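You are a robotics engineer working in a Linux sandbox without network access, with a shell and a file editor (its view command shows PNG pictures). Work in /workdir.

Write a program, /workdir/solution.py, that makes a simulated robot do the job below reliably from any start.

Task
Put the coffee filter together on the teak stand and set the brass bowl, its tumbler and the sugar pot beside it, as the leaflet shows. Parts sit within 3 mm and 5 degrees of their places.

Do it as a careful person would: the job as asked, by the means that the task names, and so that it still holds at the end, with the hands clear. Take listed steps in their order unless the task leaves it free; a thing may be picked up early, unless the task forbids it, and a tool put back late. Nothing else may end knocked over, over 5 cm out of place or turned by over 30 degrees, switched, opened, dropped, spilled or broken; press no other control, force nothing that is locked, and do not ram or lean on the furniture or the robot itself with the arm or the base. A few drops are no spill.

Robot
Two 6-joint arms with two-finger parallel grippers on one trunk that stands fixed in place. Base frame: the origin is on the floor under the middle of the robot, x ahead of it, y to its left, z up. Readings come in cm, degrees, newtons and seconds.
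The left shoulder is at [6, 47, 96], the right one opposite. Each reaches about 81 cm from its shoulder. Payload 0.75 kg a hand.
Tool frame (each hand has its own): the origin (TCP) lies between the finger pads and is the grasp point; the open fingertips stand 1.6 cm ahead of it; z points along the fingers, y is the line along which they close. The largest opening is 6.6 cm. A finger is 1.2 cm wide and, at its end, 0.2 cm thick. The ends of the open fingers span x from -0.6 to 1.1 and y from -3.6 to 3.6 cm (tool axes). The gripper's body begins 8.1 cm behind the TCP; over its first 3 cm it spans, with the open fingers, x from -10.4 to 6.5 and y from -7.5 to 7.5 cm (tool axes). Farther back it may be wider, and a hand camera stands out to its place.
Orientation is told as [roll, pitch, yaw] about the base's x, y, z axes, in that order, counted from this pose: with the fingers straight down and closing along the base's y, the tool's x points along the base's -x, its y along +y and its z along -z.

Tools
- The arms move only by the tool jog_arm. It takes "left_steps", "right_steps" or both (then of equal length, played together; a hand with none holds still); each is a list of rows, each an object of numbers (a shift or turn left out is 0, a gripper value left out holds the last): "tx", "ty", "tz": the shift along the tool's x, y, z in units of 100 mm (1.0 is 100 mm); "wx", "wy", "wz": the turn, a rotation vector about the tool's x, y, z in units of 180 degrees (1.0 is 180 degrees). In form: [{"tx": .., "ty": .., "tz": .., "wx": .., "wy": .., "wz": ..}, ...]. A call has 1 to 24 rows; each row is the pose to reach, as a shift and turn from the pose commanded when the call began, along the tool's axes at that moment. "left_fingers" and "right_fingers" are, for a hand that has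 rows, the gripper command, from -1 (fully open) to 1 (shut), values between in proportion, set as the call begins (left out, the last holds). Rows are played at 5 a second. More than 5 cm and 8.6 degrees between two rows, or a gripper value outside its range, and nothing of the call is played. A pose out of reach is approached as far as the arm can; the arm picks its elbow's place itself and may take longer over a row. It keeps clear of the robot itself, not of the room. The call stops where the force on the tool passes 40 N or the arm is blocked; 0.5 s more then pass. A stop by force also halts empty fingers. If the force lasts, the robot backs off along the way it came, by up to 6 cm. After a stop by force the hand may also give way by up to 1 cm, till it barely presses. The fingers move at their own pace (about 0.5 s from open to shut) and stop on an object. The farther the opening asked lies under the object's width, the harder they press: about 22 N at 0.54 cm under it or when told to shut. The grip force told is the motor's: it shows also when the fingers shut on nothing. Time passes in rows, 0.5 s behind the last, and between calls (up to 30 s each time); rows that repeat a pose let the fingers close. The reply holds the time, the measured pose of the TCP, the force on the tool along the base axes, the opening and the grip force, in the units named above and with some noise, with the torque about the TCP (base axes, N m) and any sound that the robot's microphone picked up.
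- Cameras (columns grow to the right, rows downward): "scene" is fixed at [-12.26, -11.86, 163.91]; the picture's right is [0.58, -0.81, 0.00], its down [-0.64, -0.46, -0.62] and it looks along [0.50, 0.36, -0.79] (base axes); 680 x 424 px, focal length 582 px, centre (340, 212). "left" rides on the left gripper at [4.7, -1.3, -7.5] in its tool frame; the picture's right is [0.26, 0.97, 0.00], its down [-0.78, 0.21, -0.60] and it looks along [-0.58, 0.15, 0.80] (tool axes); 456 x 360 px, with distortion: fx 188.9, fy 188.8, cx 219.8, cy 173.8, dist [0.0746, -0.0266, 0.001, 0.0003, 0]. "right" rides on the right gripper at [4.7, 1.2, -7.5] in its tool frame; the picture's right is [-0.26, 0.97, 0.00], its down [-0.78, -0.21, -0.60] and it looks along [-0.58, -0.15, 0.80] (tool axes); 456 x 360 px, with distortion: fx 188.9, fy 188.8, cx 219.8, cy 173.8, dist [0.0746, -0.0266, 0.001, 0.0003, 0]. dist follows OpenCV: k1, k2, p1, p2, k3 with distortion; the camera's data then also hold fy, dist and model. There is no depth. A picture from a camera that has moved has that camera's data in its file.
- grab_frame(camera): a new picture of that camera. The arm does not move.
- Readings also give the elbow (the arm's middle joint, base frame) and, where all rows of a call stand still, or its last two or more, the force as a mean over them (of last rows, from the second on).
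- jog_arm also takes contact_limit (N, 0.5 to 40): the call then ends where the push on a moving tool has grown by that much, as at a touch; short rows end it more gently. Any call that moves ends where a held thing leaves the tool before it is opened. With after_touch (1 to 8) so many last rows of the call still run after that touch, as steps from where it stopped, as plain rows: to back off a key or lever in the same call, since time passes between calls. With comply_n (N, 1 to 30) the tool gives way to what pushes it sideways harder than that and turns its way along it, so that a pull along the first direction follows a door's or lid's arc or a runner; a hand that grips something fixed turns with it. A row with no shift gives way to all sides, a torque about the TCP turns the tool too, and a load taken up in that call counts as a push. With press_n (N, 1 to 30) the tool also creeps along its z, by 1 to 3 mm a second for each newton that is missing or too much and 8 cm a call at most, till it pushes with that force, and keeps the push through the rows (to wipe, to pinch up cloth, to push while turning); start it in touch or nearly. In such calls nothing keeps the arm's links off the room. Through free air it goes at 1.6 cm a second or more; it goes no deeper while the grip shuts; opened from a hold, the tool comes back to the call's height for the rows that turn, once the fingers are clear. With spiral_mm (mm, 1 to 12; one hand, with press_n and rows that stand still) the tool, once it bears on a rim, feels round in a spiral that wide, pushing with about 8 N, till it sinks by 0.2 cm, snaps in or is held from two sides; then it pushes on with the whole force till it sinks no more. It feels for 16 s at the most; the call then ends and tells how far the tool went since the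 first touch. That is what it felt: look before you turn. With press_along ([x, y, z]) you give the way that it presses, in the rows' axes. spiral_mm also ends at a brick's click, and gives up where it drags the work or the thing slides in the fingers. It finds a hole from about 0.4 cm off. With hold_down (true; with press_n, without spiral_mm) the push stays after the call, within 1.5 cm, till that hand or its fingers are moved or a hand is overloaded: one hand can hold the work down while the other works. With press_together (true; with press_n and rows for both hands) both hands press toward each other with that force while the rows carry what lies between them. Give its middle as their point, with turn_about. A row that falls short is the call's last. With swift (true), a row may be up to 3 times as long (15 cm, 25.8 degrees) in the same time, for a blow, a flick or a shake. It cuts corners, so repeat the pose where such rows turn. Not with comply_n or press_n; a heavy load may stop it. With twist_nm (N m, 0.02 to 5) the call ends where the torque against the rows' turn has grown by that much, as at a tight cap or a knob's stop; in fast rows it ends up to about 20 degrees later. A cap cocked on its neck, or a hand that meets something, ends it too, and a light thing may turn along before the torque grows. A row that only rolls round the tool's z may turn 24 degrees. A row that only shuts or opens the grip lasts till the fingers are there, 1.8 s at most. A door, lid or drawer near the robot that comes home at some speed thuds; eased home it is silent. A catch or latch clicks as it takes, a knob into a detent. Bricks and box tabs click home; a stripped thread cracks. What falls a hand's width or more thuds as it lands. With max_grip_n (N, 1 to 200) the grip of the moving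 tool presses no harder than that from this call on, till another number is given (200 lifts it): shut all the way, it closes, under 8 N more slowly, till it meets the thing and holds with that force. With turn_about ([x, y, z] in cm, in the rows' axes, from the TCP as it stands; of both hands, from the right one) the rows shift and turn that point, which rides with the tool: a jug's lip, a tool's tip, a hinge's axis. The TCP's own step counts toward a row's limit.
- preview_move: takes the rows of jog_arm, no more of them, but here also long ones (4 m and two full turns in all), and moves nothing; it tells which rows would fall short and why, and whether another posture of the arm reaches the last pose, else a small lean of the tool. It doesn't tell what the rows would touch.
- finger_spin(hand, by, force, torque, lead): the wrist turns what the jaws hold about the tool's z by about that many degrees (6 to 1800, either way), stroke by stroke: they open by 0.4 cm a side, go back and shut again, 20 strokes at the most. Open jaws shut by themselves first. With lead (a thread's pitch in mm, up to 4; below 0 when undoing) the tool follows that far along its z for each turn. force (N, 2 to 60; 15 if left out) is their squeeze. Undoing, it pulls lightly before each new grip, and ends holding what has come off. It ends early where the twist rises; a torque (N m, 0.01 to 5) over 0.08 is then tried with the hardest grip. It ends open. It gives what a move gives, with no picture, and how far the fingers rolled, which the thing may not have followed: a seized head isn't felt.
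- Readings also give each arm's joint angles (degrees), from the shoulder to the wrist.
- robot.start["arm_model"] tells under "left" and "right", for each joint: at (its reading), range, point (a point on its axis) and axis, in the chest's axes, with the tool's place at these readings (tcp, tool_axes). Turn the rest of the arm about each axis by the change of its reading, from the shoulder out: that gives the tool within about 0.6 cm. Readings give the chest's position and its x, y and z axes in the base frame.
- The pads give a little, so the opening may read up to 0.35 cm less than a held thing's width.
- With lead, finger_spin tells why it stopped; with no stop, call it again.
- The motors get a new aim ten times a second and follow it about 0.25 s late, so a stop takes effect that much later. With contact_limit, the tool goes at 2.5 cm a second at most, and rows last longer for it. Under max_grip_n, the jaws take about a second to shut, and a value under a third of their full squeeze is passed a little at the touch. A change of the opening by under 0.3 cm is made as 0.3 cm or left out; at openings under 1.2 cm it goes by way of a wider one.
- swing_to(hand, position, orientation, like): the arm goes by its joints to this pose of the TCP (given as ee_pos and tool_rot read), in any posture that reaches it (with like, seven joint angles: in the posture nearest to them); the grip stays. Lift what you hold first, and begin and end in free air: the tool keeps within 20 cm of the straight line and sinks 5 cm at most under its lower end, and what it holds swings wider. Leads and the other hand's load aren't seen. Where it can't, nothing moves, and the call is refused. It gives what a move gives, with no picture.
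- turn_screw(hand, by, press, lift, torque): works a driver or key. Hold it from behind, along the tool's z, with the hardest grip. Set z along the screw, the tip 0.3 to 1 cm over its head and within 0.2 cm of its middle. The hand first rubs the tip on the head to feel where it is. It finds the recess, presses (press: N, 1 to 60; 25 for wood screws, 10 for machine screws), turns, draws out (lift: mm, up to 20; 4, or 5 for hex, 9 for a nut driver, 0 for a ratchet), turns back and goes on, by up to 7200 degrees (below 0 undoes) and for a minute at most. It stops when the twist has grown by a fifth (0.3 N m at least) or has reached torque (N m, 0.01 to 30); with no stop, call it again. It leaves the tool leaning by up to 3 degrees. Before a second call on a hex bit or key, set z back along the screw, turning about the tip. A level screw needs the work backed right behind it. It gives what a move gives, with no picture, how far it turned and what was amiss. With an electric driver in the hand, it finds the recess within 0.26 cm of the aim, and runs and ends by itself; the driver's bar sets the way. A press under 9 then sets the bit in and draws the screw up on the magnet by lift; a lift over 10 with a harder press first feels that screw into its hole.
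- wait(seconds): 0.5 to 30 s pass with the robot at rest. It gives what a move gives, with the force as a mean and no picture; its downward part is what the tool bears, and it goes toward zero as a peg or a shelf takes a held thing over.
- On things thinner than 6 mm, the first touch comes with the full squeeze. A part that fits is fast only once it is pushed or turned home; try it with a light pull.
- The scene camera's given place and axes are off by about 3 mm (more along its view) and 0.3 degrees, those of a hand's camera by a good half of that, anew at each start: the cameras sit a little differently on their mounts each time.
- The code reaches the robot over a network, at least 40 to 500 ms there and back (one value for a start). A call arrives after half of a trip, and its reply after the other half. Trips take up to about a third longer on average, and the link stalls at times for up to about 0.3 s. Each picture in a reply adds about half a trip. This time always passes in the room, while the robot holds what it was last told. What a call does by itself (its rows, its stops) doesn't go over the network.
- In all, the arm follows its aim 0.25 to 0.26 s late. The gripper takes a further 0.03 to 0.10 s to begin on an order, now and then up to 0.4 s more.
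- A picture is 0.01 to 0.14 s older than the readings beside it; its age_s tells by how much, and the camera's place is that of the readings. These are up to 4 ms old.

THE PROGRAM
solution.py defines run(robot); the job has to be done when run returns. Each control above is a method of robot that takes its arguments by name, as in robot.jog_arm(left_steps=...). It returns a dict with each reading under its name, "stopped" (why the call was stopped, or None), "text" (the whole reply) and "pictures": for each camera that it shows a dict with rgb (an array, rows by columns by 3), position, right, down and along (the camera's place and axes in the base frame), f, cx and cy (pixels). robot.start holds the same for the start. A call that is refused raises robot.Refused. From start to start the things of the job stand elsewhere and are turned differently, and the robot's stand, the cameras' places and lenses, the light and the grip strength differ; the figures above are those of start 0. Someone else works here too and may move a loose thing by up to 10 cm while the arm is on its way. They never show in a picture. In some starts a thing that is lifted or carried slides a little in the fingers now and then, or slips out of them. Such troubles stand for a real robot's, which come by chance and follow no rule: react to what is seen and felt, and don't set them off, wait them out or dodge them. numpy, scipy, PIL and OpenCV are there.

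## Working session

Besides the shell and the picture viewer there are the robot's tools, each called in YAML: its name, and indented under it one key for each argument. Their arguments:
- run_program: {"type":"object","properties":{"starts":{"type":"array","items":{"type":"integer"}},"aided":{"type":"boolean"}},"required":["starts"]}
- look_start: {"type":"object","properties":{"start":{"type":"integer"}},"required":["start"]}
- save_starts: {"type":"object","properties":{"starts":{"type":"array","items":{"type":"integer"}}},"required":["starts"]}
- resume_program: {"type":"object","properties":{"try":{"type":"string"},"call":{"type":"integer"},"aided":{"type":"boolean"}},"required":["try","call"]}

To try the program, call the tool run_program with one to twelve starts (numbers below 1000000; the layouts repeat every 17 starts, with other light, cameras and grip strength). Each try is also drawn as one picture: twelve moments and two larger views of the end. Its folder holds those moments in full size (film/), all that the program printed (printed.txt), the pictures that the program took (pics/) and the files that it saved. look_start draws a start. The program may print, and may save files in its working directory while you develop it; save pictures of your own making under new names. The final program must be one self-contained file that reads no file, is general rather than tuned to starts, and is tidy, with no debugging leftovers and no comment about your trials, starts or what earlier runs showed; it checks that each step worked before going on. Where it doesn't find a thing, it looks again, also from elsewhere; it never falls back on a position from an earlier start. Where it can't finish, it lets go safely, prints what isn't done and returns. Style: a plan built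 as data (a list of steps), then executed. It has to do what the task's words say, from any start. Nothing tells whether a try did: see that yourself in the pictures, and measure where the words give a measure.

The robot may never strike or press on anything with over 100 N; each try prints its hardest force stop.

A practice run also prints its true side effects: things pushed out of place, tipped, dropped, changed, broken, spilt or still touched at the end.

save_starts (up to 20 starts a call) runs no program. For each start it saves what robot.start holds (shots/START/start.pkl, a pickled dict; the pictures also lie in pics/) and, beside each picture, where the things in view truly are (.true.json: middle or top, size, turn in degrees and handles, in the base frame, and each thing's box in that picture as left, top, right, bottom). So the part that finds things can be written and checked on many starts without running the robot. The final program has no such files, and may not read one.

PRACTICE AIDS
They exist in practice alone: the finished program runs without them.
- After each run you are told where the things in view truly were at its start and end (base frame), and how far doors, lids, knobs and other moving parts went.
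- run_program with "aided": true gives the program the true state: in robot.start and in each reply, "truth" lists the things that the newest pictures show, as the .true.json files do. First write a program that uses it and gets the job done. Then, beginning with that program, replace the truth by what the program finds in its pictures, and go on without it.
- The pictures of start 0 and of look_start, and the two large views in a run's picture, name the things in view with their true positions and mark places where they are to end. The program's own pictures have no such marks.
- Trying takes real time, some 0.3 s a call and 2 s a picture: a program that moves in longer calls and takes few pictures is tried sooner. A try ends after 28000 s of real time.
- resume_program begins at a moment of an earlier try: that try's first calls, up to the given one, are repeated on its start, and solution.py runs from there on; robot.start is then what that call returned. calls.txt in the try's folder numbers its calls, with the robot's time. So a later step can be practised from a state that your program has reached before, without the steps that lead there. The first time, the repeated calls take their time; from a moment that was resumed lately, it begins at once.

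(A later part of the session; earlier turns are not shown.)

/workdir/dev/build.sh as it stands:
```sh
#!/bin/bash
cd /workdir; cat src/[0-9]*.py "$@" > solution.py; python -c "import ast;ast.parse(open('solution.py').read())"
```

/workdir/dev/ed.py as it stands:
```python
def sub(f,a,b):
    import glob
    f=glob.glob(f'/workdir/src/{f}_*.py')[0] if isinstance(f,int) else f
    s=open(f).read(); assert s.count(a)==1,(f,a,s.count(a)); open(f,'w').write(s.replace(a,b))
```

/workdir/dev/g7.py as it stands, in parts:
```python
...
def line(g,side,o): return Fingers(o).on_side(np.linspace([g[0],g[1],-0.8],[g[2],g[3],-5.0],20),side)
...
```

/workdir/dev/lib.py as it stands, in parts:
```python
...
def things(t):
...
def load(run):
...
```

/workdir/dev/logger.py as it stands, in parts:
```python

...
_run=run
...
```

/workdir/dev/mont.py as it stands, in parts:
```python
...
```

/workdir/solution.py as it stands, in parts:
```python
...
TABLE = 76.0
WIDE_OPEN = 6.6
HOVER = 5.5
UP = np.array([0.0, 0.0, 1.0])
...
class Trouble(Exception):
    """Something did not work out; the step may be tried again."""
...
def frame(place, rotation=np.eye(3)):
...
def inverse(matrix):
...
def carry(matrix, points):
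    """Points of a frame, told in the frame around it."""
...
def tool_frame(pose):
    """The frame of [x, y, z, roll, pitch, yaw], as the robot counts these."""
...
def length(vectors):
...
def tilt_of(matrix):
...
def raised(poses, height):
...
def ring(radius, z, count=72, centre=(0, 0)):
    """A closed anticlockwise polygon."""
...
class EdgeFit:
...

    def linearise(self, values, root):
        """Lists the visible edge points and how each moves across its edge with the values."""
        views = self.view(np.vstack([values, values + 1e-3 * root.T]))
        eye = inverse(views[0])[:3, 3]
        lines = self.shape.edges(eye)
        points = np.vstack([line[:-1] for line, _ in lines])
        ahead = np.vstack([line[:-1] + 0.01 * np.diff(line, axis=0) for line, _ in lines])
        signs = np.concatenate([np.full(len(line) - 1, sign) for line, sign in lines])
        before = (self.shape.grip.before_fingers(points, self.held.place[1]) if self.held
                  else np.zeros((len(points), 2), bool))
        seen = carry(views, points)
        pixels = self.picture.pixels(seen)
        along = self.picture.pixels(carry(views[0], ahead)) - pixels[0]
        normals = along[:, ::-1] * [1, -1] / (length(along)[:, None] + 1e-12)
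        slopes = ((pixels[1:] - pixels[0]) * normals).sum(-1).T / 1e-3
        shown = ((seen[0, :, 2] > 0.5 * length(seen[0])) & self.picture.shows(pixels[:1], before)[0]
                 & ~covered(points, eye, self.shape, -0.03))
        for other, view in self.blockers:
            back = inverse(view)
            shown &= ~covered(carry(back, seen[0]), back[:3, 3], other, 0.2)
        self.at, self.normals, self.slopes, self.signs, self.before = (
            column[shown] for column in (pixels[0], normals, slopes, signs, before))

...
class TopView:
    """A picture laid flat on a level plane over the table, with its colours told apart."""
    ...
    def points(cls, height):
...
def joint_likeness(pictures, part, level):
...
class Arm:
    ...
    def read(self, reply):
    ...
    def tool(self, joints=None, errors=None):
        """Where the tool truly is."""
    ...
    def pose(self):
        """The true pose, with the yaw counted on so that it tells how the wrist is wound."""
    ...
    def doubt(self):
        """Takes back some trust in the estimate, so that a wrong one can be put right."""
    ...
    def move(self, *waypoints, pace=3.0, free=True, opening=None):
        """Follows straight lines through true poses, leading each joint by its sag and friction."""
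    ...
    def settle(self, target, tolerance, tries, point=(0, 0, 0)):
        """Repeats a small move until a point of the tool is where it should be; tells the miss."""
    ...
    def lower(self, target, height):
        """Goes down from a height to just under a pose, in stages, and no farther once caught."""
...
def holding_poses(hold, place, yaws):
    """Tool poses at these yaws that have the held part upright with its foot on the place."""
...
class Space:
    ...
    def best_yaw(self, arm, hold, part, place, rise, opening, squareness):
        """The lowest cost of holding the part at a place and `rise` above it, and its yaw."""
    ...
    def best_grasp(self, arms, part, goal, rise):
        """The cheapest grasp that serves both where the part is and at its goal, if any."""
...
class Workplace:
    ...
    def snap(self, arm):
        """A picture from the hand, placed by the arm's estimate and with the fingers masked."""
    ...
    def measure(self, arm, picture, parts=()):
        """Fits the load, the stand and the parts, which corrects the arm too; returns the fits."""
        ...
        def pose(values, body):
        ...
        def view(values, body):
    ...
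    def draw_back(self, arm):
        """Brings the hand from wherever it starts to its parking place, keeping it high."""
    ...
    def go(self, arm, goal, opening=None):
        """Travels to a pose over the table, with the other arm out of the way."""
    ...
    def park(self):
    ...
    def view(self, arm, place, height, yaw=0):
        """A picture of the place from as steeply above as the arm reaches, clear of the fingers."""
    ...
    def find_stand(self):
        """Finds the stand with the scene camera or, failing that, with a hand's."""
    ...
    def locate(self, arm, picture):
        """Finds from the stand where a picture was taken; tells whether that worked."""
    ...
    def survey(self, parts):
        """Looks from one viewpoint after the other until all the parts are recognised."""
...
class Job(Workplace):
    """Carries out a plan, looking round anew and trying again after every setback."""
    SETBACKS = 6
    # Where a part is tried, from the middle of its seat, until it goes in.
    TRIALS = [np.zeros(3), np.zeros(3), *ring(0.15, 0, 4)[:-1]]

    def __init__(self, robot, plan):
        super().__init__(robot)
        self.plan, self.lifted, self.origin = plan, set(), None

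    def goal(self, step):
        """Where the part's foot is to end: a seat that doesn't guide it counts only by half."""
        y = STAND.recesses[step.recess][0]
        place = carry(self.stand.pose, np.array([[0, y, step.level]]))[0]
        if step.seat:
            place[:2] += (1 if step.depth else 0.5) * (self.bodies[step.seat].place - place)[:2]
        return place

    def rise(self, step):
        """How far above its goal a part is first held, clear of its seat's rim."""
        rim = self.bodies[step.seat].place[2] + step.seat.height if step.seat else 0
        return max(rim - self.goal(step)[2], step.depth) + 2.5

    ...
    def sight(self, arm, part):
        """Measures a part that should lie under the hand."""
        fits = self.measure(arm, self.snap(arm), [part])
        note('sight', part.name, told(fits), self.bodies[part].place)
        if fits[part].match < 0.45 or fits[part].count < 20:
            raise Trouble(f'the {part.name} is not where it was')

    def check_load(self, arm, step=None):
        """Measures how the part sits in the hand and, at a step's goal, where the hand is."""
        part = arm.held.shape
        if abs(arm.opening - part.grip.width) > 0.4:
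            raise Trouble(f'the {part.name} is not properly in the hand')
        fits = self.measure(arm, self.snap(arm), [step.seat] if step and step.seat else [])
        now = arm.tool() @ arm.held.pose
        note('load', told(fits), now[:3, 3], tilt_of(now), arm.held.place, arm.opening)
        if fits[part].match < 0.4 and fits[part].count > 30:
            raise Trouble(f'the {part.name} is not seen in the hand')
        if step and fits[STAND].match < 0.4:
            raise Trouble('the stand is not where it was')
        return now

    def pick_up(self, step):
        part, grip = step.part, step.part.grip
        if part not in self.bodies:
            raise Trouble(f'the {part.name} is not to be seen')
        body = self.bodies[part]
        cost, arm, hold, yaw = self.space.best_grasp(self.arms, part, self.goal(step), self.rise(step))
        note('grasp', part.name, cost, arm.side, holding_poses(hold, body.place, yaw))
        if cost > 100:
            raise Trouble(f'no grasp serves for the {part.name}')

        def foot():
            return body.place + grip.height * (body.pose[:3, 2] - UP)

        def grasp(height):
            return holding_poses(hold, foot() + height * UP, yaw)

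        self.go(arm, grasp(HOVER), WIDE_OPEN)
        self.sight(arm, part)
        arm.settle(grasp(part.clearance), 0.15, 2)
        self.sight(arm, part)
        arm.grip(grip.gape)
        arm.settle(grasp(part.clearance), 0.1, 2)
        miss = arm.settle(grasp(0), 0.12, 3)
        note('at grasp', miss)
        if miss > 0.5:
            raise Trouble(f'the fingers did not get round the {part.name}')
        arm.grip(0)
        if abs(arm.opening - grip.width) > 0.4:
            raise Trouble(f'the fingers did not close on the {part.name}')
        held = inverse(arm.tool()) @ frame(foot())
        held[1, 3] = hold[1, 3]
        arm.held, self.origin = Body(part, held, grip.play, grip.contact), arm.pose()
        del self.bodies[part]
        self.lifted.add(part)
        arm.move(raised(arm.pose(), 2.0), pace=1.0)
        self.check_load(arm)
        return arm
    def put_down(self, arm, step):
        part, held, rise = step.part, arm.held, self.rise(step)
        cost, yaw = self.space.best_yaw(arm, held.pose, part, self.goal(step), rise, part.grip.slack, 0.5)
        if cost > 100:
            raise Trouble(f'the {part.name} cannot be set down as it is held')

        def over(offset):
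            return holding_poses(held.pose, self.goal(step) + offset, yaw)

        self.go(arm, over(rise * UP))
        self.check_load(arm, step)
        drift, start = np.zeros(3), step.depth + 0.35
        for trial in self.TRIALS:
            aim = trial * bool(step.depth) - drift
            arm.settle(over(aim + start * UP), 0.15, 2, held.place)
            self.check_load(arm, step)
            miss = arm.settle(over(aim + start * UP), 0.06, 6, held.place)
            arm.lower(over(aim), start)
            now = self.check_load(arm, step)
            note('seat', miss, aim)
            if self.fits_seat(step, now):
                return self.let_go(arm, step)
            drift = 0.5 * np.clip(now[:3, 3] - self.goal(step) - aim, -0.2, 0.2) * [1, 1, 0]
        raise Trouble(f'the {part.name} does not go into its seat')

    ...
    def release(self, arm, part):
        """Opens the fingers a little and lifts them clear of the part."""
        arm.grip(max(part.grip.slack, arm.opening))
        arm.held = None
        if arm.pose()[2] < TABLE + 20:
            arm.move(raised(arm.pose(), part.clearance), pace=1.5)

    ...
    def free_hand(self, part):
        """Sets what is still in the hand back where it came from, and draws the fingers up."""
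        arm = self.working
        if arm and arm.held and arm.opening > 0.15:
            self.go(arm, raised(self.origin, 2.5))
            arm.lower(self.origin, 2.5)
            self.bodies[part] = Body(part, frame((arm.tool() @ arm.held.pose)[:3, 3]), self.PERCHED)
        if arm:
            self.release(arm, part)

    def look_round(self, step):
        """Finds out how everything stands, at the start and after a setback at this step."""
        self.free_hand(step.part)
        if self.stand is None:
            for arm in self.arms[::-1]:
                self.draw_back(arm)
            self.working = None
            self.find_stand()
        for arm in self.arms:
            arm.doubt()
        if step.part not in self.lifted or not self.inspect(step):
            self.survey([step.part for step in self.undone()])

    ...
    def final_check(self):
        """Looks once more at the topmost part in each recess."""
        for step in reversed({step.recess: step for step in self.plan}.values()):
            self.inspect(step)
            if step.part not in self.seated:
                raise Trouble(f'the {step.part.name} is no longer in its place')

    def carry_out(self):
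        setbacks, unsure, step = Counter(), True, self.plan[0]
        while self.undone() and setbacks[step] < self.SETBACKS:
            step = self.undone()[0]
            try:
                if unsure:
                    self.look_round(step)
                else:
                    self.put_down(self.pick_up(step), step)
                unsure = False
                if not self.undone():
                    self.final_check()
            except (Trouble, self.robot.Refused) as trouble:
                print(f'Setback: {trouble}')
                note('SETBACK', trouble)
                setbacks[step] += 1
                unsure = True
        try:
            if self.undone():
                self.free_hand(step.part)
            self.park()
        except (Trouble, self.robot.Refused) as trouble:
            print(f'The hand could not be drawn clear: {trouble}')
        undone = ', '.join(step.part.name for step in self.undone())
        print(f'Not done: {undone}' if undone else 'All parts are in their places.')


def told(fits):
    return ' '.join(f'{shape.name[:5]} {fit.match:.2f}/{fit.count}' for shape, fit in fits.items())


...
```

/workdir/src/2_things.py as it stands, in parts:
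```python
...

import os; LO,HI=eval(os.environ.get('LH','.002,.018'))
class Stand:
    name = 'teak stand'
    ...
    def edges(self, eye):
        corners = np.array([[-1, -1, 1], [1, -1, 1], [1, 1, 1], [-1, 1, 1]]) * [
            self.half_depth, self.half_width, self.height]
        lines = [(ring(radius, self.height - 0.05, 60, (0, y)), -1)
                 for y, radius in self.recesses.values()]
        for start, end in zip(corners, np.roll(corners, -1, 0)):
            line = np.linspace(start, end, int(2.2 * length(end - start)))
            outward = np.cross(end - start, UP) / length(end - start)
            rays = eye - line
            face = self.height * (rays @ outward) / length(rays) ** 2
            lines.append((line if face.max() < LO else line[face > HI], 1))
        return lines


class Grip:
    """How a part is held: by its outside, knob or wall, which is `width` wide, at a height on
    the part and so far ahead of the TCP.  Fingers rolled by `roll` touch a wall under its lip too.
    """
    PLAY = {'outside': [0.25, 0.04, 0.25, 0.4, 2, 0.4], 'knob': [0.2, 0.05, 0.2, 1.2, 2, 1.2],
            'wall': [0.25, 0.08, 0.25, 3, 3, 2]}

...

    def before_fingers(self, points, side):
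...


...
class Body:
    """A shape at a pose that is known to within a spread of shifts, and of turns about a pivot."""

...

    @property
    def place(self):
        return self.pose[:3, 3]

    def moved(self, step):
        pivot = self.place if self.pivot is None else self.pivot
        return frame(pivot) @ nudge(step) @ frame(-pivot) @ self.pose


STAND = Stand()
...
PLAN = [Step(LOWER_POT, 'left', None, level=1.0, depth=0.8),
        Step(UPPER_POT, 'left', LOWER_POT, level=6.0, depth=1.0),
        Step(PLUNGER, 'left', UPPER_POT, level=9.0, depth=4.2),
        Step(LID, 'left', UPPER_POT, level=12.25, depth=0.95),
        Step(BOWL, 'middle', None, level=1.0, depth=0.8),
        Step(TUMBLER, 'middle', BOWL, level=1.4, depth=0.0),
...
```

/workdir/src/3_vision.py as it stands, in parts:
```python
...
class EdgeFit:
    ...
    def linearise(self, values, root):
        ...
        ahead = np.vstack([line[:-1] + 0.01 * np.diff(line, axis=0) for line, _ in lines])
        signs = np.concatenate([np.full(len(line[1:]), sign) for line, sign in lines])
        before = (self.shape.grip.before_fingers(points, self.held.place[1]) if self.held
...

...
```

```bash
cd /workdir/dev; python - <<'E'
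from ed import sub
sub(2,"import os; LO,HI=eval(os.environ.get('LH','.002,.018'))\n","")
s=open('/workdir/src/2_things.py').read()
a=s.index("        lines = [(ring(radius, self.height - 0.05"); b=s.index("class Grip:")
s=s[:a]+"""        sides = [(np.linspace(start, end, int(2.2 * length(end - start))), 1)
                 for start, end in zip(corners, np.roll(corners, -1, 0))]
        return sides + [(ring(radius, self.height - 0.05, 60, (0, y)), -1)
                        for y, radius in self.recesses.values()]


"""+s[b:]
open('/workdir/src/2_things.py','w').write(s)
sub(3,"np.full(len(line[1:]), sign)","np.full(len(line) - 1, sign)")
sub(3,"""    def linearise(self, values, root):""","""    @property
    def refuted(self):
        \"\"\"Enough of the shape should show, but it doesn't.\"\"\"
        return self.count > 30 and self.match < 0.4

    def linearise(self, values, root):""")
E
cat > /workdir/src/8_job.py <<'E'
# --------------------------------------------------------------------------------------- job

class Job(Workplace):
    """Carries out a plan, looking round anew and trying again after every setback."""
    SETBACKS = 6
    # Where a part is tried, from the middle of its seat, until it goes in.
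    TRIALS = [np.zeros(3), np.zeros(3), *ring(0.15, 0, 4)[:-1]]

    def __init__(self, robot, plan):
        super().__init__(robot)
        self.plan, self.lifted, self.origin = plan, set(), None

    def goal(self, step):
        """Where the part's foot is to end: a seat that doesn't guide it counts only by half."""
        y = STAND.recesses[step.recess][0]
        place = carry(self.stand.pose, np.array([[0, y, step.level]]))[0]
        if step.seat:
            place[:2] += (1 if step.depth else 0.5) * (self.bodies[step.seat].place - place)[:2]
        return place

    def rise(self, step):
        """How far above its goal a part is first held, clear of its seat's rim."""
        rim = self.bodies[step.seat].place[2] + step.seat.height if step.seat else 0
        return max(rim - self.goal(step)[2], step.depth) + 2.5

    def fits_seat(self, step, pose):
        off = pose[:3, 3] - self.goal(step)
        if length(off) < 2: note('   off', off, tilt_of(pose))
        return (abs(off[2]) < max(0.28, 0.12 * step.depth) and tilt_of(pose) < 3.5
                and length(off[:2]) < (0.35 if step.depth else 0.17))

    def sight(self, arm, part):
        """Measures a part that should lie under the hand."""
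        body = self.bodies[part]
        expected = body.place
        fits = self.measure(arm, self.snap(arm), [part])
        note('sight', part.name, told(fits), body.place, length(body.place - expected))
        if fits[part].match < 0.42 or length(body.place - expected) > 1:
            raise Trouble(f'the {part.name} is not where it was')

    def approve(self, step):
        """Counts a part that was just sighted as seated if it is."""
        part, body = step.part, self.bodies[step.part]
        middle = body.place + part.rings[0][1] * (body.pose[:3, 2] - UP)
        if self.fits_seat(step, frame(middle, body.pose[:3, :3])):
            self.bodies[part] = Body(part, frame(np.r_[middle[:2], self.goal(step)[2]]), self.SEATED)
            self.seated.add(part)
        return part in self.seated

    def check_load(self, arm, step=None):
        """Measures how the part sits in the hand and, at a step's goal, where the hand is."""
        part = arm.held.shape
        if abs(arm.opening - part.grip.width) > 0.4:
            raise Trouble(f'the {part.name} is not properly in the hand')
        fits = self.measure(arm, self.snap(arm), [step.seat] if step and step.seat else [])
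        now = arm.tool() @ arm.held.pose
        note('load', told(fits), now[:3, 3], tilt_of(now), arm.held.place, arm.opening)
        if fits[part].refuted:
            raise Trouble(f'the {part.name} is not seen in the hand')
        if step and fits[STAND].refuted:
            raise Trouble('the stand is not where it was')
        return now

    def grasp_pose(self, part, grasp, height):
        body = self.bodies[part]
        foot = body.place + part.grip.height * (body.pose[:3, 2] - UP)
        return holding_poses(grasp.hold, foot + height * UP, grasp.yaw)

    def reach_for(self, step):
        """Chooses a grasp and brings the open fingers just over the part, measuring it twice."""
        part = step.part
        if part not in self.bodies:
            raise Trouble(f'the {part.name} is not to be seen')
        grasp = self.space.best_grasp(self.arms, part, self.goal(step), self.rise(step))
        note('grasp', part.name, grasp.cost, grasp.arm.side, self.grasp_pose(part, grasp, 0))
        if grasp.cost > 100:
            raise Trouble(f'no grasp serves for the {part.name}')
        self.go(grasp.arm, self.grasp_pose(part, grasp, HOVER), WIDE_OPEN)
        self.sight(grasp.arm, part)
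        grasp.arm.settle(self.grasp_pose(part, grasp, part.clearance), 0.15, 2)
        self.sight(grasp.arm, part)
        return grasp

    def pick_up(self, part, grasp):
        arm, grip, target = grasp.arm, part.grip, self.grasp_pose(part, grasp, 0)
        arm.grip(grip.gape)
        arm.settle(raised(target, part.clearance), 0.1, 2)
        miss = arm.settle(target, 0.12, 3)
        note('at grasp', miss)
        if miss > 0.5:
            raise Trouble(f'the fingers did not get round the {part.name}')
        arm.grip(0)
        if abs(arm.opening - grip.width) > 0.4:
            raise Trouble(f'the fingers did not close on the {part.name}')
        held = inverse(arm.tool()) @ tool_frame(target) @ grasp.hold
        held[1, 3] = grasp.hold[1, 3]
        arm.held, self.origin = Body(part, held, grip.play, grip.contact), arm.pose()
        del self.bodies[part]
        self.lifted.add(part)
        arm.move(raised(arm.pose(), 2.0), pace=1.0)
        self.check_load(arm)

    def put_down(self, arm, step):
        part, held, rise = step.part, arm.held, self.rise(step)
        cost, yaw = self.space.best_yaw(arm, held.pose, part, self.goal(step), rise, part.grip.slack, 0.5)
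        if cost > 100:
            raise Trouble(f'the {part.name} cannot be set down as it is held')

        def over(offset):
            return holding_poses(held.pose, self.goal(step) + offset, yaw)

        self.go(arm, over(rise * UP))
        self.check_load(arm, step)
        drift, start = np.zeros(3), step.depth + 0.35
        for trial in self.TRIALS:
            aim = trial * bool(step.depth) - drift
            arm.settle(over(aim + start * UP), 0.15, 2, held.place)
            self.check_load(arm, step)
            miss = arm.settle(over(aim + start * UP), 0.06, 6, held.place)
            arm.lower(over(aim), start)
            now = self.check_load(arm, step)
            note('seat', miss, aim)
            if self.fits_seat(step, now):
                return
            drift = 0.5 * np.clip(now[:3, 3] - self.goal(step) - aim, -0.2, 0.2) * [1, 1, 0]
        raise Trouble(f'the {part.name} does not go into its seat')

    def let_go(self, arm, part):
        """Opens the fingers a little and lifts them clear of the part."""
        if arm.held and arm.opening > 0.15:
            self.bodies[part] = Body(part, frame((arm.tool() @ arm.held.pose)[:3, 3]), self.PERCHED)
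        arm.grip(max(part.grip.slack, arm.opening))
        arm.held = None
        if arm.pose()[2] < TABLE + 20:
            arm.move(raised(arm.pose(), part.clearance), pace=1.5)

    def place(self, step):
        """One step of the plan."""
        grasp = self.reach_for(step)
        if not self.approve(step):
            self.pick_up(step.part, grasp)
            self.put_down(grasp.arm, step)
            self.let_go(grasp.arm, step.part)
            self.sight(grasp.arm, step.part)
            if not self.approve(step):
                raise Trouble(f'the {step.part.name} does not sit right')

    def view_goal(self, step):
        """A picture from straight over a step's goal, and the arm that took it."""
        goal, arm = self.goal(step), self.working or self.arms[0]
        if length((goal - arm.shoulder)[:2]) > 66:
            arm = min(self.arms, key=lambda arm: length(goal - arm.shoulder))
        picture = self.view(arm, goal + step.part.height * UP, 25)
        self.locate(arm, picture)
        return arm, picture

    def found_at_goal(self, step):
        """Looks for a part at its goal, seated or not."""
        part, (arm, picture) = step.part, self.view_goal(step)
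        near = length(TopView.grid - self.goal(step)[:2]) < 1.5
        scores = np.where(near, joint_likeness([picture], part, step.level), -1)
        note('inspect', part.name, arm.anchored, scores.max())
        if not arm.anchored or scores.max() < 0.75 * part.sure:
            return False
        cell = np.unravel_index(scores.argmax(), scores.shape)
        self.bodies[part] = Body(part, frame(TopView.points(step.level)[cell]), self.PERCHED)
        return True

    def free_hand(self, part):
        """Sets what is still in the hand back where it came from, and draws the fingers up."""
        arm = self.working
        if arm and arm.held and arm.opening > 0.15:
            self.go(arm, raised(self.origin, 2.5))
            arm.lower(self.origin, 2.5)
        if arm:
            self.let_go(arm, part)

    def look_round(self, step):
        """Finds out how everything stands, at the start and after a setback at this step."""
        self.free_hand(step.part)
        if self.stand is None:
            for arm in self.arms[::-1]:
                self.draw_back(arm)
            self.working = None
            self.find_stand()
        for arm in self.arms:
            arm.doubt()
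        if step.part not in self.lifted or not self.found_at_goal(step):
            self.survey([step.part for step in self.undone()])

    def undone(self):
        return [step for step in self.plan if step.part not in self.seated]

    def final_check(self):
        """Looks once more at the topmost part in each recess."""
        for step in reversed({step.recess: step for step in self.plan}.values()):
            fits = self.measure(*self.view_goal(step), [step.part])
            note('final', told(fits))
            if fits[step.part].refuted:
                self.seated.remove(step.part)
                raise Trouble(f'the {step.part.name} is no longer in its place')

    def carry_out(self):
        setbacks, unsure, step = Counter(), True, self.plan[0]
        while self.undone() and setbacks[step] < self.SETBACKS:
            step = self.undone()[0]
            try:
                if unsure:
                    self.look_round(step)
                unsure = False
                self.place(step)
                if not self.undone():
                    self.final_check()
            except (Trouble, self.robot.Refused) as trouble:
                print(f'Setback: {trouble}')
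                note('SETBACK', trouble)
                setbacks[step] += 1
                unsure = True
        try:
            if self.undone():
                self.free_hand(step.part)
            self.park()
        except (Trouble, self.robot.Refused) as trouble:
            print(f'The hand could not be drawn clear: {trouble}')
        undone = ', '.join(step.part.name for step in self.undone())
        print(f'Not done: {undone}' if undone else 'All parts are in their places.')


def told(fits):
    return ' '.join(f'{shape.name[:5]} {fit.match:.2f}/{fit.count}' for shape, fit in fits.items())


def note(*items):
    print(*(np.round(item, 2) if isinstance(item, (float, np.ndarray)) else item for item in items))


def run(robot):
    Job(robot, PLAN).carry_out()
E
cd /workdir; dev/build.sh dev/logger.py; python -m pyflakes solution.py 2>/dev/null | head
```

```text
(no output)
```

run_program:
  starts: [6,7,11,8,2,10]
  aided: true

```text
start 6: the program ran to its end; ended at 351 s after 198 calls; force stops 0; side effects: none; picture: runs/015_start6/film.png
truly, at the start (base frame, cm): empty lower pot middle [44.5, 20.8, 79.0], turned -90.0 degrees; upper coffee pot middle [34.1, 20.3, 79.6], turned -86.0 degrees; coffee plunger middle [32.4, 11.0, 78.0], turned -99.0 degrees; filter lid middle [31.8, 1.2, 77.3], turned -98.0 degrees; brass bowl middle [45.2, -18.3, 78.0], turned -90.0 degrees; brass tumbler middle [31.7, -8.8, 79.7], turned -87.0 degrees; sugar pot middle [31.2, -20.6, 78.1], turned -76.0 degrees; tomato ketchup bottle flip lid middle [57.5, 5.0, 96.0], turned to -0.0 degrees (shut 0.0, open 150.0); cucumber round middle [35.8, -29.2, 77.5], turned 52.0 degrees; teak coffee stand middle [45.5, 2.3, 76.9], turned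 -90.0 degrees; tomato round middle [43.2, -33.0, 77.6], turned 134.0 degrees; tomato ketchup bottle middle [57.5, 5.0, 85.8], turned 82.0 degrees; cucumber round middle [35.8, -36.7, 77.5], turned 115.0 degrees; dial middle [56.0, 18.0, 80.8], turned to 0.0 degrees (shut 0.0, open 355.0); small steel dip bowl middle [56.2, -15.0, 77.8], turned 90.0 degrees; tomato round middle [43.2, -40.5, 77.6], turned 6.0 degrees
truly, at the end (base frame, cm): empty lower pot middle [45.4, 11.8, 80.0], turned -138.0 degrees; upper coffee pot middle [45.4, 11.7, 85.6], turned -125.0 degrees; filter lid middle [45.4, 11.7, 89.6], turned -80.0 degrees; brass bowl middle [45.5, 2.2, 79.0], turned -96.0 degrees; brass tumbler middle [45.5, 2.2, 81.1], turned -112.0 degrees; sugar pot middle [45.4, -7.3, 79.1], turned -47.0 degrees; leaflet middle [39.4, 48.5, 89.3], turned -90.0 degrees; cucumber round middle [35.8, -44.2, 77.5], turned -11.0 degrees; cucumber round middle [35.8, -36.7, 77.5], turned 115.0 degrees; cucumber round middle [35.8, -51.8, 77.5], turned 139.0 degrees; pale wooden board middle [39.5, -40.5, 76.6], turned -90.0 degrees; cucumber round middle [35.8, -29.2, 77.5], turned 52.0 degrees; tomato round middle [43.2, -40.5, 77.6], turned 6.0 degrees; tomato round middle [43.2, -48.0, 77.6], turned -83.0 degrees; tomato round middle [43.2, -33.0, 77.6], turned 134.0 degrees
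truly, parts that move: tomato ketchup bottle flip lid turns from 0 (shut) to 150 (open) degrees: -0 at the start, -0 to -0 on the way, -0 at the end; dial turns from 0 (shut) to 355 (open) degrees: 0 at the start, 0 to 0 on the way, 0 at the end; lunch box lid turns from 0 (shut) to 105 (open) degrees: -0 at the start, -0 to -0 on the way, -0 at the end
All parts are in their places.

start 7: the program ran to its end; ended at 335 s after 213 calls; force stops 0; side effects: none; picture: runs/015_start7/film.png
truly, at the start (base frame, cm): empty lower pot middle [43.3, 22.5, 79.0], turned -170.0 degrees; upper coffee pot middle [34.0, 20.8, 79.6], turned -90.0 degrees; coffee plunger middle [33.0, 13.3, 78.0], turned -4.0 degrees; filter lid middle [33.6, 3.7, 77.3], turned -83.0 degrees; brass bowl middle [45.7, -18.2, 78.0], turned -93.0 degrees; brass tumbler middle [34.5, -7.3, 79.7], turned -82.0 degrees; sugar pot middle [32.7, -15.9, 78.1], turned 88.0 degrees; cucumber round middle [35.8, -29.3, 77.5], turned 52.0 degrees; tomato ketchup bottle flip lid middle [57.5, 5.0, 96.0], turned to -0.0 degrees (shut 0.0, open 150.0); teak coffee stand middle [45.5, 2.3, 76.9], turned -90.0 degrees; tomato round middle [43.2, -33.0, 77.6], turned 134.0 degrees; small steel dip bowl middle [56.2, -15.0, 77.8], turned 90.0 degrees; cucumber round middle [35.8, -36.8, 77.5], turned 115.0 degrees; tomato ketchup bottle middle [57.5, 5.0, 85.8], turned 82.0 degrees; dial middle [56.0, 18.0, 80.8], turned to 0.0 degrees (shut 0.0, open 355.0); tiny steel salt bowl middle [59.8, -4.5, 77.4], turned 90.0 degrees
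truly, at the end (base frame, cm): empty lower pot middle [45.4, 11.9, 80.0], turned 142.0 degrees; upper coffee pot middle [45.3, 11.9, 85.6], turned -139.0 degrees; filter lid middle [45.3, 11.9, 89.6], turned -87.0 degrees; brass bowl middle [45.5, 2.4, 79.0], turned -99.0 degrees; brass tumbler middle [45.6, 2.3, 81.1], turned -115.0 degrees; sugar pot middle [45.5, -7.3, 79.1], turned 113.0 degrees; leaflet middle [39.4, 48.5, 89.3], turned -90.0 degrees; cucumber round middle [35.8, -44.2, 77.5], turned -11.0 degrees; cucumber round middle [35.8, -36.8, 77.5], turned 115.0 degrees; cucumber round middle [35.8, -51.8, 77.5], turned 139.0 degrees; pale wooden board middle [39.5, -40.5, 76.6], turned -90.0 degrees; cucumber round middle [35.8, -29.3, 77.5], turned 52.0 degrees; tomato round middle [43.2, -40.5, 77.6], turned 6.0 degrees; tomato round middle [43.2, -48.0, 77.6], turned -83.0 degrees; tomato round middle [43.2, -33.0, 77.6], turned 134.0 degrees
truly, parts that move: tomato ketchup bottle flip lid turns from 0 (shut) to 150 (open) degrees: -0 at the start, -0 to -0 on the way, -0 at the end; dial turns from 0 (shut) to 355 (open) degrees: 0 at the start, 0 to 0 on the way, 0 at the end; lunch box lid turns from 0 (shut) to 105 (open) degrees: -0 at the start, -0 to -0 on the way, -0 at the end
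All parts are in their places.

start 11: the program ran to its end; ended at 675 s after 330 calls; force stops 0; side effects: none; picture: runs/015_start11/film.png
truly, at the start (base frame, cm): empty lower pot middle [54.1, 21.4, 79.0], turned -89.0 degrees; upper coffee pot middle [44.0, 20.8, 79.6], turned -90.0 degrees; coffee plunger middle [42.0, 10.6, 78.0], turned -98.0 degrees; filter lid middle [44.2, 2.6, 77.3], turned -94.0 degrees; brass bowl middle [55.0, -17.7, 78.0], turned -90.0 degrees; brass tumbler middle [44.3, -5.9, 79.7], turned -84.0 degrees; sugar pot middle [45.0, -16.3, 78.1], turned -171.0 degrees; cucumber round middle [45.8, -29.2, 77.5], turned 52.0 degrees; cucumber round middle [45.8, -36.7, 77.5], turned 115.0 degrees; tomato round middle [53.2, -33.0, 77.6], turned 134.0 degrees; teak coffee stand middle [55.5, 2.3, 76.9], turned -90.0 degrees; small steel dip bowl middle [66.2, -15.0, 77.8], turned 90.0 degrees; pale wooden board middle [49.5, -40.5, 76.6], turned -90.0 degrees; tomato round middle [53.2, -40.5, 77.6], turned 6.0 degrees; cucumber round middle [45.8, -44.2, 77.5], turned -11.0 degrees; tomato ketchup bottle flip lid middle [67.5, 5.0, 96.0], turned to -0.0 degrees (shut 0.0, open 150.0)
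truly, at the end (base frame, cm): empty lower pot middle [55.4, 12.1, 80.0], turned -146.0 degrees; upper coffee pot middle [55.4, 12.1, 85.6], turned -130.0 degrees; filter lid middle [55.3, 12.2, 89.6], turned -89.0 degrees; brass bowl middle [55.5, 2.3, 79.0], turned -97.0 degrees; brass tumbler middle [55.5, 2.3, 81.1], turned -51.0 degrees; sugar pot middle [45.8, -12.1, 78.6], turned -91.0 degrees; leaflet middle [49.4, 48.5, 89.3], turned -90.0 degrees; cucumber round middle [45.8, -44.2, 77.5], turned -11.0 degrees; cucumber round middle [45.8, -36.7, 77.5], turned 115.0 degrees; cucumber round middle [45.8, -51.7, 77.5], turned 139.0 degrees; cucumber round middle [45.8, -29.2, 77.5], turned 52.0 degrees; pale wooden board middle [49.5, -40.5, 76.6], turned -90.0 degrees; tomato round middle [53.2, -40.5, 77.6], turned 6.0 degrees; tomato round middle [53.2, -47.9, 77.6], turned -83.0 degrees; tomato round middle [53.2, -33.0, 77.6], turned 134.0 degrees
truly, parts that move: tomato ketchup bottle flip lid turns from 0 (shut) to 150 (open) degrees: -0 at the start, -0 to -0 on the way, -0 at the end; dial turns from 0 (shut) to 355 (open) degrees: 0 at the start, 0 to 0 on the way, 0 at the end; lunch box lid turns from 0 (shut) to 105 (open) degrees: -0 at the start, -0 to -0 on the way, -0 at the end
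Setback: the right arm was stopped: stopped in row 9 (right hand): the held thing left the tool; the commanded pose is now the measured one
Setback: the sugar pot is not to be seen
Setback: the sugar pot is not to be seen
Setback: the sugar pot is not to be seen
Setback: the sugar pot is not to be seen
Setback: the sugar pot is not to be seen
Not done: sugar pot

start 8: the program ran to its end; ended at 405 s after 204 calls; force stops 0; side effects: none; picture: runs/015_start8/film.png
truly, at the start (base frame, cm): empty lower pot middle [47.1, 31.8, 79.0], turned -94.0 degrees; upper coffee pot middle [34.0, 30.8, 79.6], turned -90.0 degrees; coffee plunger middle [30.5, 22.8, 78.0], turned -33.0 degrees; filter lid middle [33.4, 11.4, 77.3], turned -71.0 degrees; brass bowl middle [45.0, -7.7, 78.0], turned -90.0 degrees; brass tumbler middle [33.8, 0.8, 79.7], turned -84.0 degrees; sugar pot middle [34.7, -7.8, 78.1], turned -156.0 degrees; cucumber round middle [35.8, -19.3, 77.5], turned 52.0 degrees; tomato ketchup bottle flip lid middle [57.5, 15.0, 96.0], turned to -0.0 degrees (shut 0.0, open 150.0); tomato round middle [43.2, -23.0, 77.6], turned 134.0 degrees; cucumber round middle [35.8, -26.8, 77.5], turned 115.0 degrees; small steel dip bowl middle [56.2, -5.0, 77.8], turned 90.0 degrees; teak coffee stand middle [45.5, 12.3, 76.9], turned -90.0 degrees; pale wooden board middle [39.5, -30.5, 76.6], turned -90.0 degrees; tomato round middle [43.2, -30.5, 77.6], turned 6.0 degrees; tomato ketchup bottle middle [57.5, 15.0, 85.8], turned 82.0 degrees
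truly, at the end (base frame, cm): empty lower pot middle [45.5, 21.8, 80.0], turned -137.0 degrees; upper coffee pot middle [45.4, 21.9, 85.6], turned -131.0 degrees; filter lid middle [45.5, 21.9, 89.6], turned -80.0 degrees; brass bowl middle [45.4, 12.3, 79.0], turned 1.0 degrees; brass tumbler middle [45.5, 12.3, 81.1], turned -87.0 degrees; sugar pot middle [45.5, 2.6, 79.1], turned -122.0 degrees; leaflet middle [39.4, 58.5, 89.3], turned -90.0 degrees; cucumber round middle [35.8, -41.8, 77.5], turned 139.0 degrees; cucumber round middle [35.8, -34.2, 77.5], turned -11.0 degrees; cucumber round middle [35.8, -26.8, 77.5], turned 115.0 degrees; tomato round middle [43.2, -38.0, 77.6], turned -83.0 degrees; pale wooden board middle [39.5, -30.5, 76.6], turned -90.0 degrees; tomato round middle [43.2, -30.5, 77.6], turned 6.0 degrees; cucumber round middle [35.8, -19.3, 77.5], turned 52.0 degrees; tomato round middle [43.2, -23.0, 77.6], turned 134.0 degrees; tomato ketchup bottle flip lid middle [57.5, 15.0, 96.0], turned to -0.0 degrees (shut 0.0, open 150.0)
truly, parts that move: tomato ketchup bottle flip lid turns from 0 (shut) to 150 (open) degrees: -0 at the start, -0 to -0 on the way, -0 at the end; dial turns from 0 (shut) to 355 (open) degrees: 0 at the start, 0 to 0 on the way, 0 at the end; lunch box lid turns from 0 (shut) to 105 (open) degrees: -0 at the start, -0 to -0 on the way, -0 at the end
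All parts are in their places.

start 2: the program ran to its end; ended at 351 s after 213 calls; force stops 0; side effects: none; picture: runs/015_start2/film.png
truly, at the start (base frame, cm): empty lower pot middle [47.0, 36.3, 79.0], turned -94.0 degrees; upper coffee pot middle [39.0, 35.8, 79.6], turned -90.0 degrees; coffee plunger middle [37.7, 27.5, 78.0], turned -72.0 degrees; filter lid middle [32.6, 17.5, 77.3], turned -122.0 degrees; brass bowl middle [48.9, -4.1, 78.0], turned -80.0 degrees; brass tumbler middle [36.9, 6.8, 79.7], turned -6.0 degrees; sugar pot middle [37.1, -1.8, 78.1], turned -24.0 degrees; cucumber round middle [40.8, -14.3, 77.5], turned 52.0 degrees; cucumber round middle [40.8, -21.8, 77.5], turned 115.0 degrees; tomato round middle [48.2, -18.0, 77.6], turned 134.0 degrees; tomato ketchup bottle flip lid middle [62.5, 20.0, 96.0], turned to -0.0 degrees (shut 0.0, open 150.0); dial middle [61.0, 33.0, 80.8], turned to 0.0 degrees (shut 0.0, open 355.0); pale wooden board middle [44.5, -25.5, 76.6], turned -90.0 degrees; teak coffee stand middle [50.5, 17.3, 76.9], turned -90.0 degrees; tomato round middle [48.2, -25.5, 77.6], turned 6.0 degrees; leaflet middle [44.4, 63.5, 89.3], turned -90.0 degrees
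truly, at the end (base frame, cm): empty lower pot middle [50.4, 26.9, 80.0], turned 175.0 degrees; upper coffee pot middle [50.4, 26.9, 85.6], turned -136.0 degrees; filter lid middle [50.5, 26.8, 89.6], turned -144.0 degrees; brass bowl middle [50.4, 17.3, 79.0], turned 4.0 degrees; brass tumbler middle [50.5, 17.3, 81.1], turned -33.0 degrees; sugar pot middle [50.3, 7.8, 79.1], turned -7.0 degrees; cucumber round middle [40.8, -36.8, 77.5], turned 139.0 degrees; leaflet middle [44.4, 63.5, 89.3], turned -90.0 degrees; tomato round middle [48.2, -33.0, 77.6], turned -83.0 degrees; cucumber round middle [40.8, -21.8, 77.5], turned 115.0 degrees; pale wooden board middle [44.5, -25.5, 76.6], turned -90.0 degrees; tomato round middle [48.2, -25.5, 77.6], turned 6.0 degrees
truly, parts that move: tomato ketchup bottle flip lid turns from 0 (shut) to 150 (open) degrees: -0 at the start, -0 to -0 on the way, -0 at the end; dial turns from 0 (shut) to 355 (open) degrees: 0 at the start, 0 to 0 on the way, 0 at the end; lunch box lid turns from 0 (shut) to 105 (open) degrees: -0 at the start, -0 to -0 on the way, -0 at the end
All parts are in their places.

start 10: the program ran to its end; ended at 403 s after 222 calls; force stops 0; side effects: none; picture: runs/015_start10/film.png
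truly, at the start (base frame, cm): empty lower pot middle [50.9, 37.4, 79.0], turned -115.0 degrees; upper coffee pot middle [36.7, 35.3, 79.6], turned 149.0 degrees; coffee plunger middle [36.3, 25.8, 78.0], turned -97.0 degrees; filter lid middle [36.6, 17.7, 77.3], turned 92.0 degrees; brass bowl middle [50.0, -2.7, 78.0], turned -90.0 degrees; brass tumbler middle [36.3, 9.7, 79.7], turned -89.0 degrees; sugar pot middle [35.2, -1.0, 78.1], turned 73.0 degrees; cucumber round middle [40.8, -14.3, 77.5], turned 52.0 degrees; tomato round middle [48.2, -18.0, 77.6], turned 134.0 degrees; cucumber round middle [40.8, -21.8, 77.5], turned 115.0 degrees; teak coffee stand middle [50.5, 17.3, 76.9], turned -90.0 degrees; small steel dip bowl middle [61.2, 0.0, 77.8], turned 90.0 degrees; pale wooden board middle [44.5, -25.5, 76.6], turned -90.0 degrees; tomato round middle [48.2, -25.5, 77.6], turned 6.0 degrees; dial middle [61.0, 33.0, 80.8], turned to 0.0 degrees (shut 0.0, open 355.0); cucumber round middle [40.8, -29.2, 77.5], turned -11.0 degrees
truly, at the end (base frame, cm): empty lower pot middle [50.5, 26.9, 80.0], turned -150.0 degrees; upper coffee pot middle [50.5, 26.9, 85.6], turned 135.0 degrees; filter lid middle [50.5, 26.8, 89.6], turned 112.0 degrees; brass bowl middle [50.4, 17.2, 79.0], turned -6.0 degrees; brass tumbler middle [50.4, 17.2, 81.1], turned -111.0 degrees; sugar pot middle [50.4, 7.7, 79.1], turned 102.0 degrees; cucumber round middle [40.8, -36.8, 77.5], turned 139.0 degrees; cucumber round middle [40.8, -29.2, 77.5], turned -11.0 degrees; leaflet middle [44.4, 63.5, 89.3], turned -90.0 degrees; tomato round middle [48.2, -33.0, 77.6], turned -83.0 degrees; cucumber round middle [40.8, -21.8, 77.5], turned 115.0 degrees; pale wooden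 board middle [44.5, -25.5, 76.6], turned -90.0 degrees; tomato round middle [48.2, -25.5, 77.6], turned 6.0 degrees
truly, parts that move: dial turns from 0 (shut) to 355 (open) degrees: 0 at the start, 0 to 0 on the way, 0 at the end; tomato ketchup bottle flip lid turns from 0 (shut) to 150 (open) degrees: -0 at the start, -0 to -0 on the way, -0 at the end; lunch box lid turns from 0 (shut) to 105 (open) degrees: -0 at the start, -0 to -0 on the way, -0 at the end; sandwich press switch turns from -7 (shut) to 7 (open) degrees: -7 at the start, -7 to -7 on the way, -7 at the end
All parts are in their places.
```

```bash
cd /workdir/dev; export OMP_NUM_THREADS=1 OPENBLAS_NUM_THREADS=1; grep -A12 "grasp sugar" ../runs/015_start11/notes.txt | cut -c1-150; python - <<'E'
from lib import *
D=load('015_start11')
k=[i for i,c in enumerate(D['calls']) if c[2].get('stopped')][0]
for i,(n,kw,r) in list(enumerate(D['calls'],1))[k-4:k+12]:
    t=things(r['truth']).get('sugar pot') if r.get('truth') else None
    print(i,n,r.get('clock'),r.get('right_ee_pos'),r.get('right_tool_rot'),r.get('right_opening'),t and (t['centre'],t['tilt']),len(kw.get('right_steps',[])))
print(D['calls'][k][2]['text']); print(t)
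E
ls ../runs/015_start11/film
```

```text
grasp sugar pot 0.94 right [ 46.26 -16.68  79.2    0.   -20.    -2.84]
sight sugar pot teak  0.76/46 sugar 0.73/97 [ 46.38 -16.7   76.  ] 0.38
sight sugar pot teak  0.68/33 sugar 0.70/96 [ 46.39 -16.71  76.  ] 0.02
at grasp 0.18
load sugar 0.54/97 teak  0.00/0 [ 46.26 -16.91  77.9 ] 0.36 [1.12 0.   2.83] 5.01
SETBACK the right arm was stopped: stopped in row 9 (right hand): the held thing left the tool; the commanded pose is now the measured one
inspect sugar pot True 0.0038056753
survey 8 ['sugar pot']
SETBACK the sugar pot is not to be seen
inspect sugar pot True -0.014871846
survey 8 ['sugar pot']
SETBACK the sugar pot is not to be seen
inspect sugar pot True -0.007723868
196 jog_arm 345.5 [45.05, -15.92, 79.21] [1.2, -20.8, -4.0] 6.58 ([45.0, -16.3, 78.1], 0) 2
197 jog_arm 347.3 [45.02, -15.96, 79.2] [1.1, -20.7, -4.0] 5.01 ([45.0, -16.4, 78.1], 0) 4
198 jog_arm 349.2 [44.92, -16.08, 81.08] [0.9, -20.6, -4.4] 5.01 ([44.9, -16.5, 80.0], 0) 6
199 grab_frame None None None None ([44.9, -16.5, 80.0], 0) 0
200 jog_arm 352.6 [54.72, -7.59, 83.55] [0.5, -20.8, 5.4] 0.0 ([45.8, -12.1, 78.6], 90) 12
201 swing_to 353.5 [54.57, -7.71, 82.82] [0.1, -20.2, 5.6] 0.0 ([45.8, -12.1, 78.6], 90) 0
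202 jog_arm 355.4 [54.41, -7.9, 82.43] [-0.4, -19.6, 5.7] 6.23 ([45.8, -12.1, 78.6], 90) 4
203 jog_arm 357.4 [54.35, -7.8, 85.85] [-0.2, -19.4, 5.8] 6.23 ([45.8, -12.1, 78.6], 90) 6
204 jog_arm 361.6 [46.65, -8.49, 101.07] [1.3, -20.9, -2.0] 6.6 ([45.8, -12.1, 78.6], 90) 17
205 grab_frame None None None None ([45.8, -12.1, 78.6], 90) 0
206 jog_arm 366.4 [40.95, -12.89, 106.04] [1.0, -10.8, -1.9] 6.6 ([45.8, -12.1, 78.6], 90) 13
207 grab_frame None None None None ([45.8, -12.1, 78.6], 90) 0
208 jog_arm 369.7 [38.18, -2.94, 103.15] [1.1, -20.9, 18.3] 6.6 ([45.8, -12.1, 78.6], 90) 10
209 grab_frame None None None None ([45.8, -12.1, 78.6], 90) 0
210 jog_arm 374.8 [23.84, -26.87, 110.2] [0.5, -1.5, -1.4] 6.6 ([45.8, -12.1, 78.6], 90) 19
211 jog_arm 377.3 [23.77, -42.2, 110.14] [0.0, -1.7, -1.4] 6.6 ([45.8, -12.1, 78.6], 90) 9
clock: 352.6
left_ee_pos: [22.88, 42.4, 110.01]
left_tool_rot: [1.0, -0.5, -1.9]
left_contact_force: [0.3, -0.7, 0.6]
left_wrist_torque: [0.02, -0.05, 0.07]
left_opening: 2.39
left_grip_force: 0.0
left_joint angles: [16.5, -34.3, 0.0, 113.1, -1.1, 101.1, 14.3]
left_elbow: [-5.51, 50.4, 124.1]
right_ee_pos: [54.72, -7.59, 83.55]
right_tool_rot: [0.5, -20.8, 5.4]
right_contact_force: [8.3, 8.3, -0.2]
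right_wrist_torque: [-0.09, 0.11, 0.06]
right_opening: 0.0
right_grip_force: 24.3
right_joint angles: [42.8, 53.3, 0.0, 50.1, -13.8, 60.3, 42.4]
right_elbow: [26.3, -28.29, 109.2]
right joints allow a turn about the tool's z of: [130.0, -210.0]
chest position: [-0.01, 0.01, 96.01]
chest axes: [[1.0, 0.0, 0.0], [0.0, 1.0, 0.0], [0.0, 0.0, 1.0]]
stopped in row 9 (right hand): the held thing left the tool; the commanded pose is now the measured one
{'name': 'sugar pot', 'centre': [45.8, -12.1, 78.6], 'size': [5.2, 5.2, 4.2], 'yaw': -91.0, 'tilt': 90, 'foot_top_z': [75.9, 81.3]}
00_0s.png
01_18s.png
02_61s.png
03_88s.png
04_112s.png
05_162s.png
06_209s.png
07_295s.png
08_366s.png
09_462s.png
10_639s.png
11_675s.png
```

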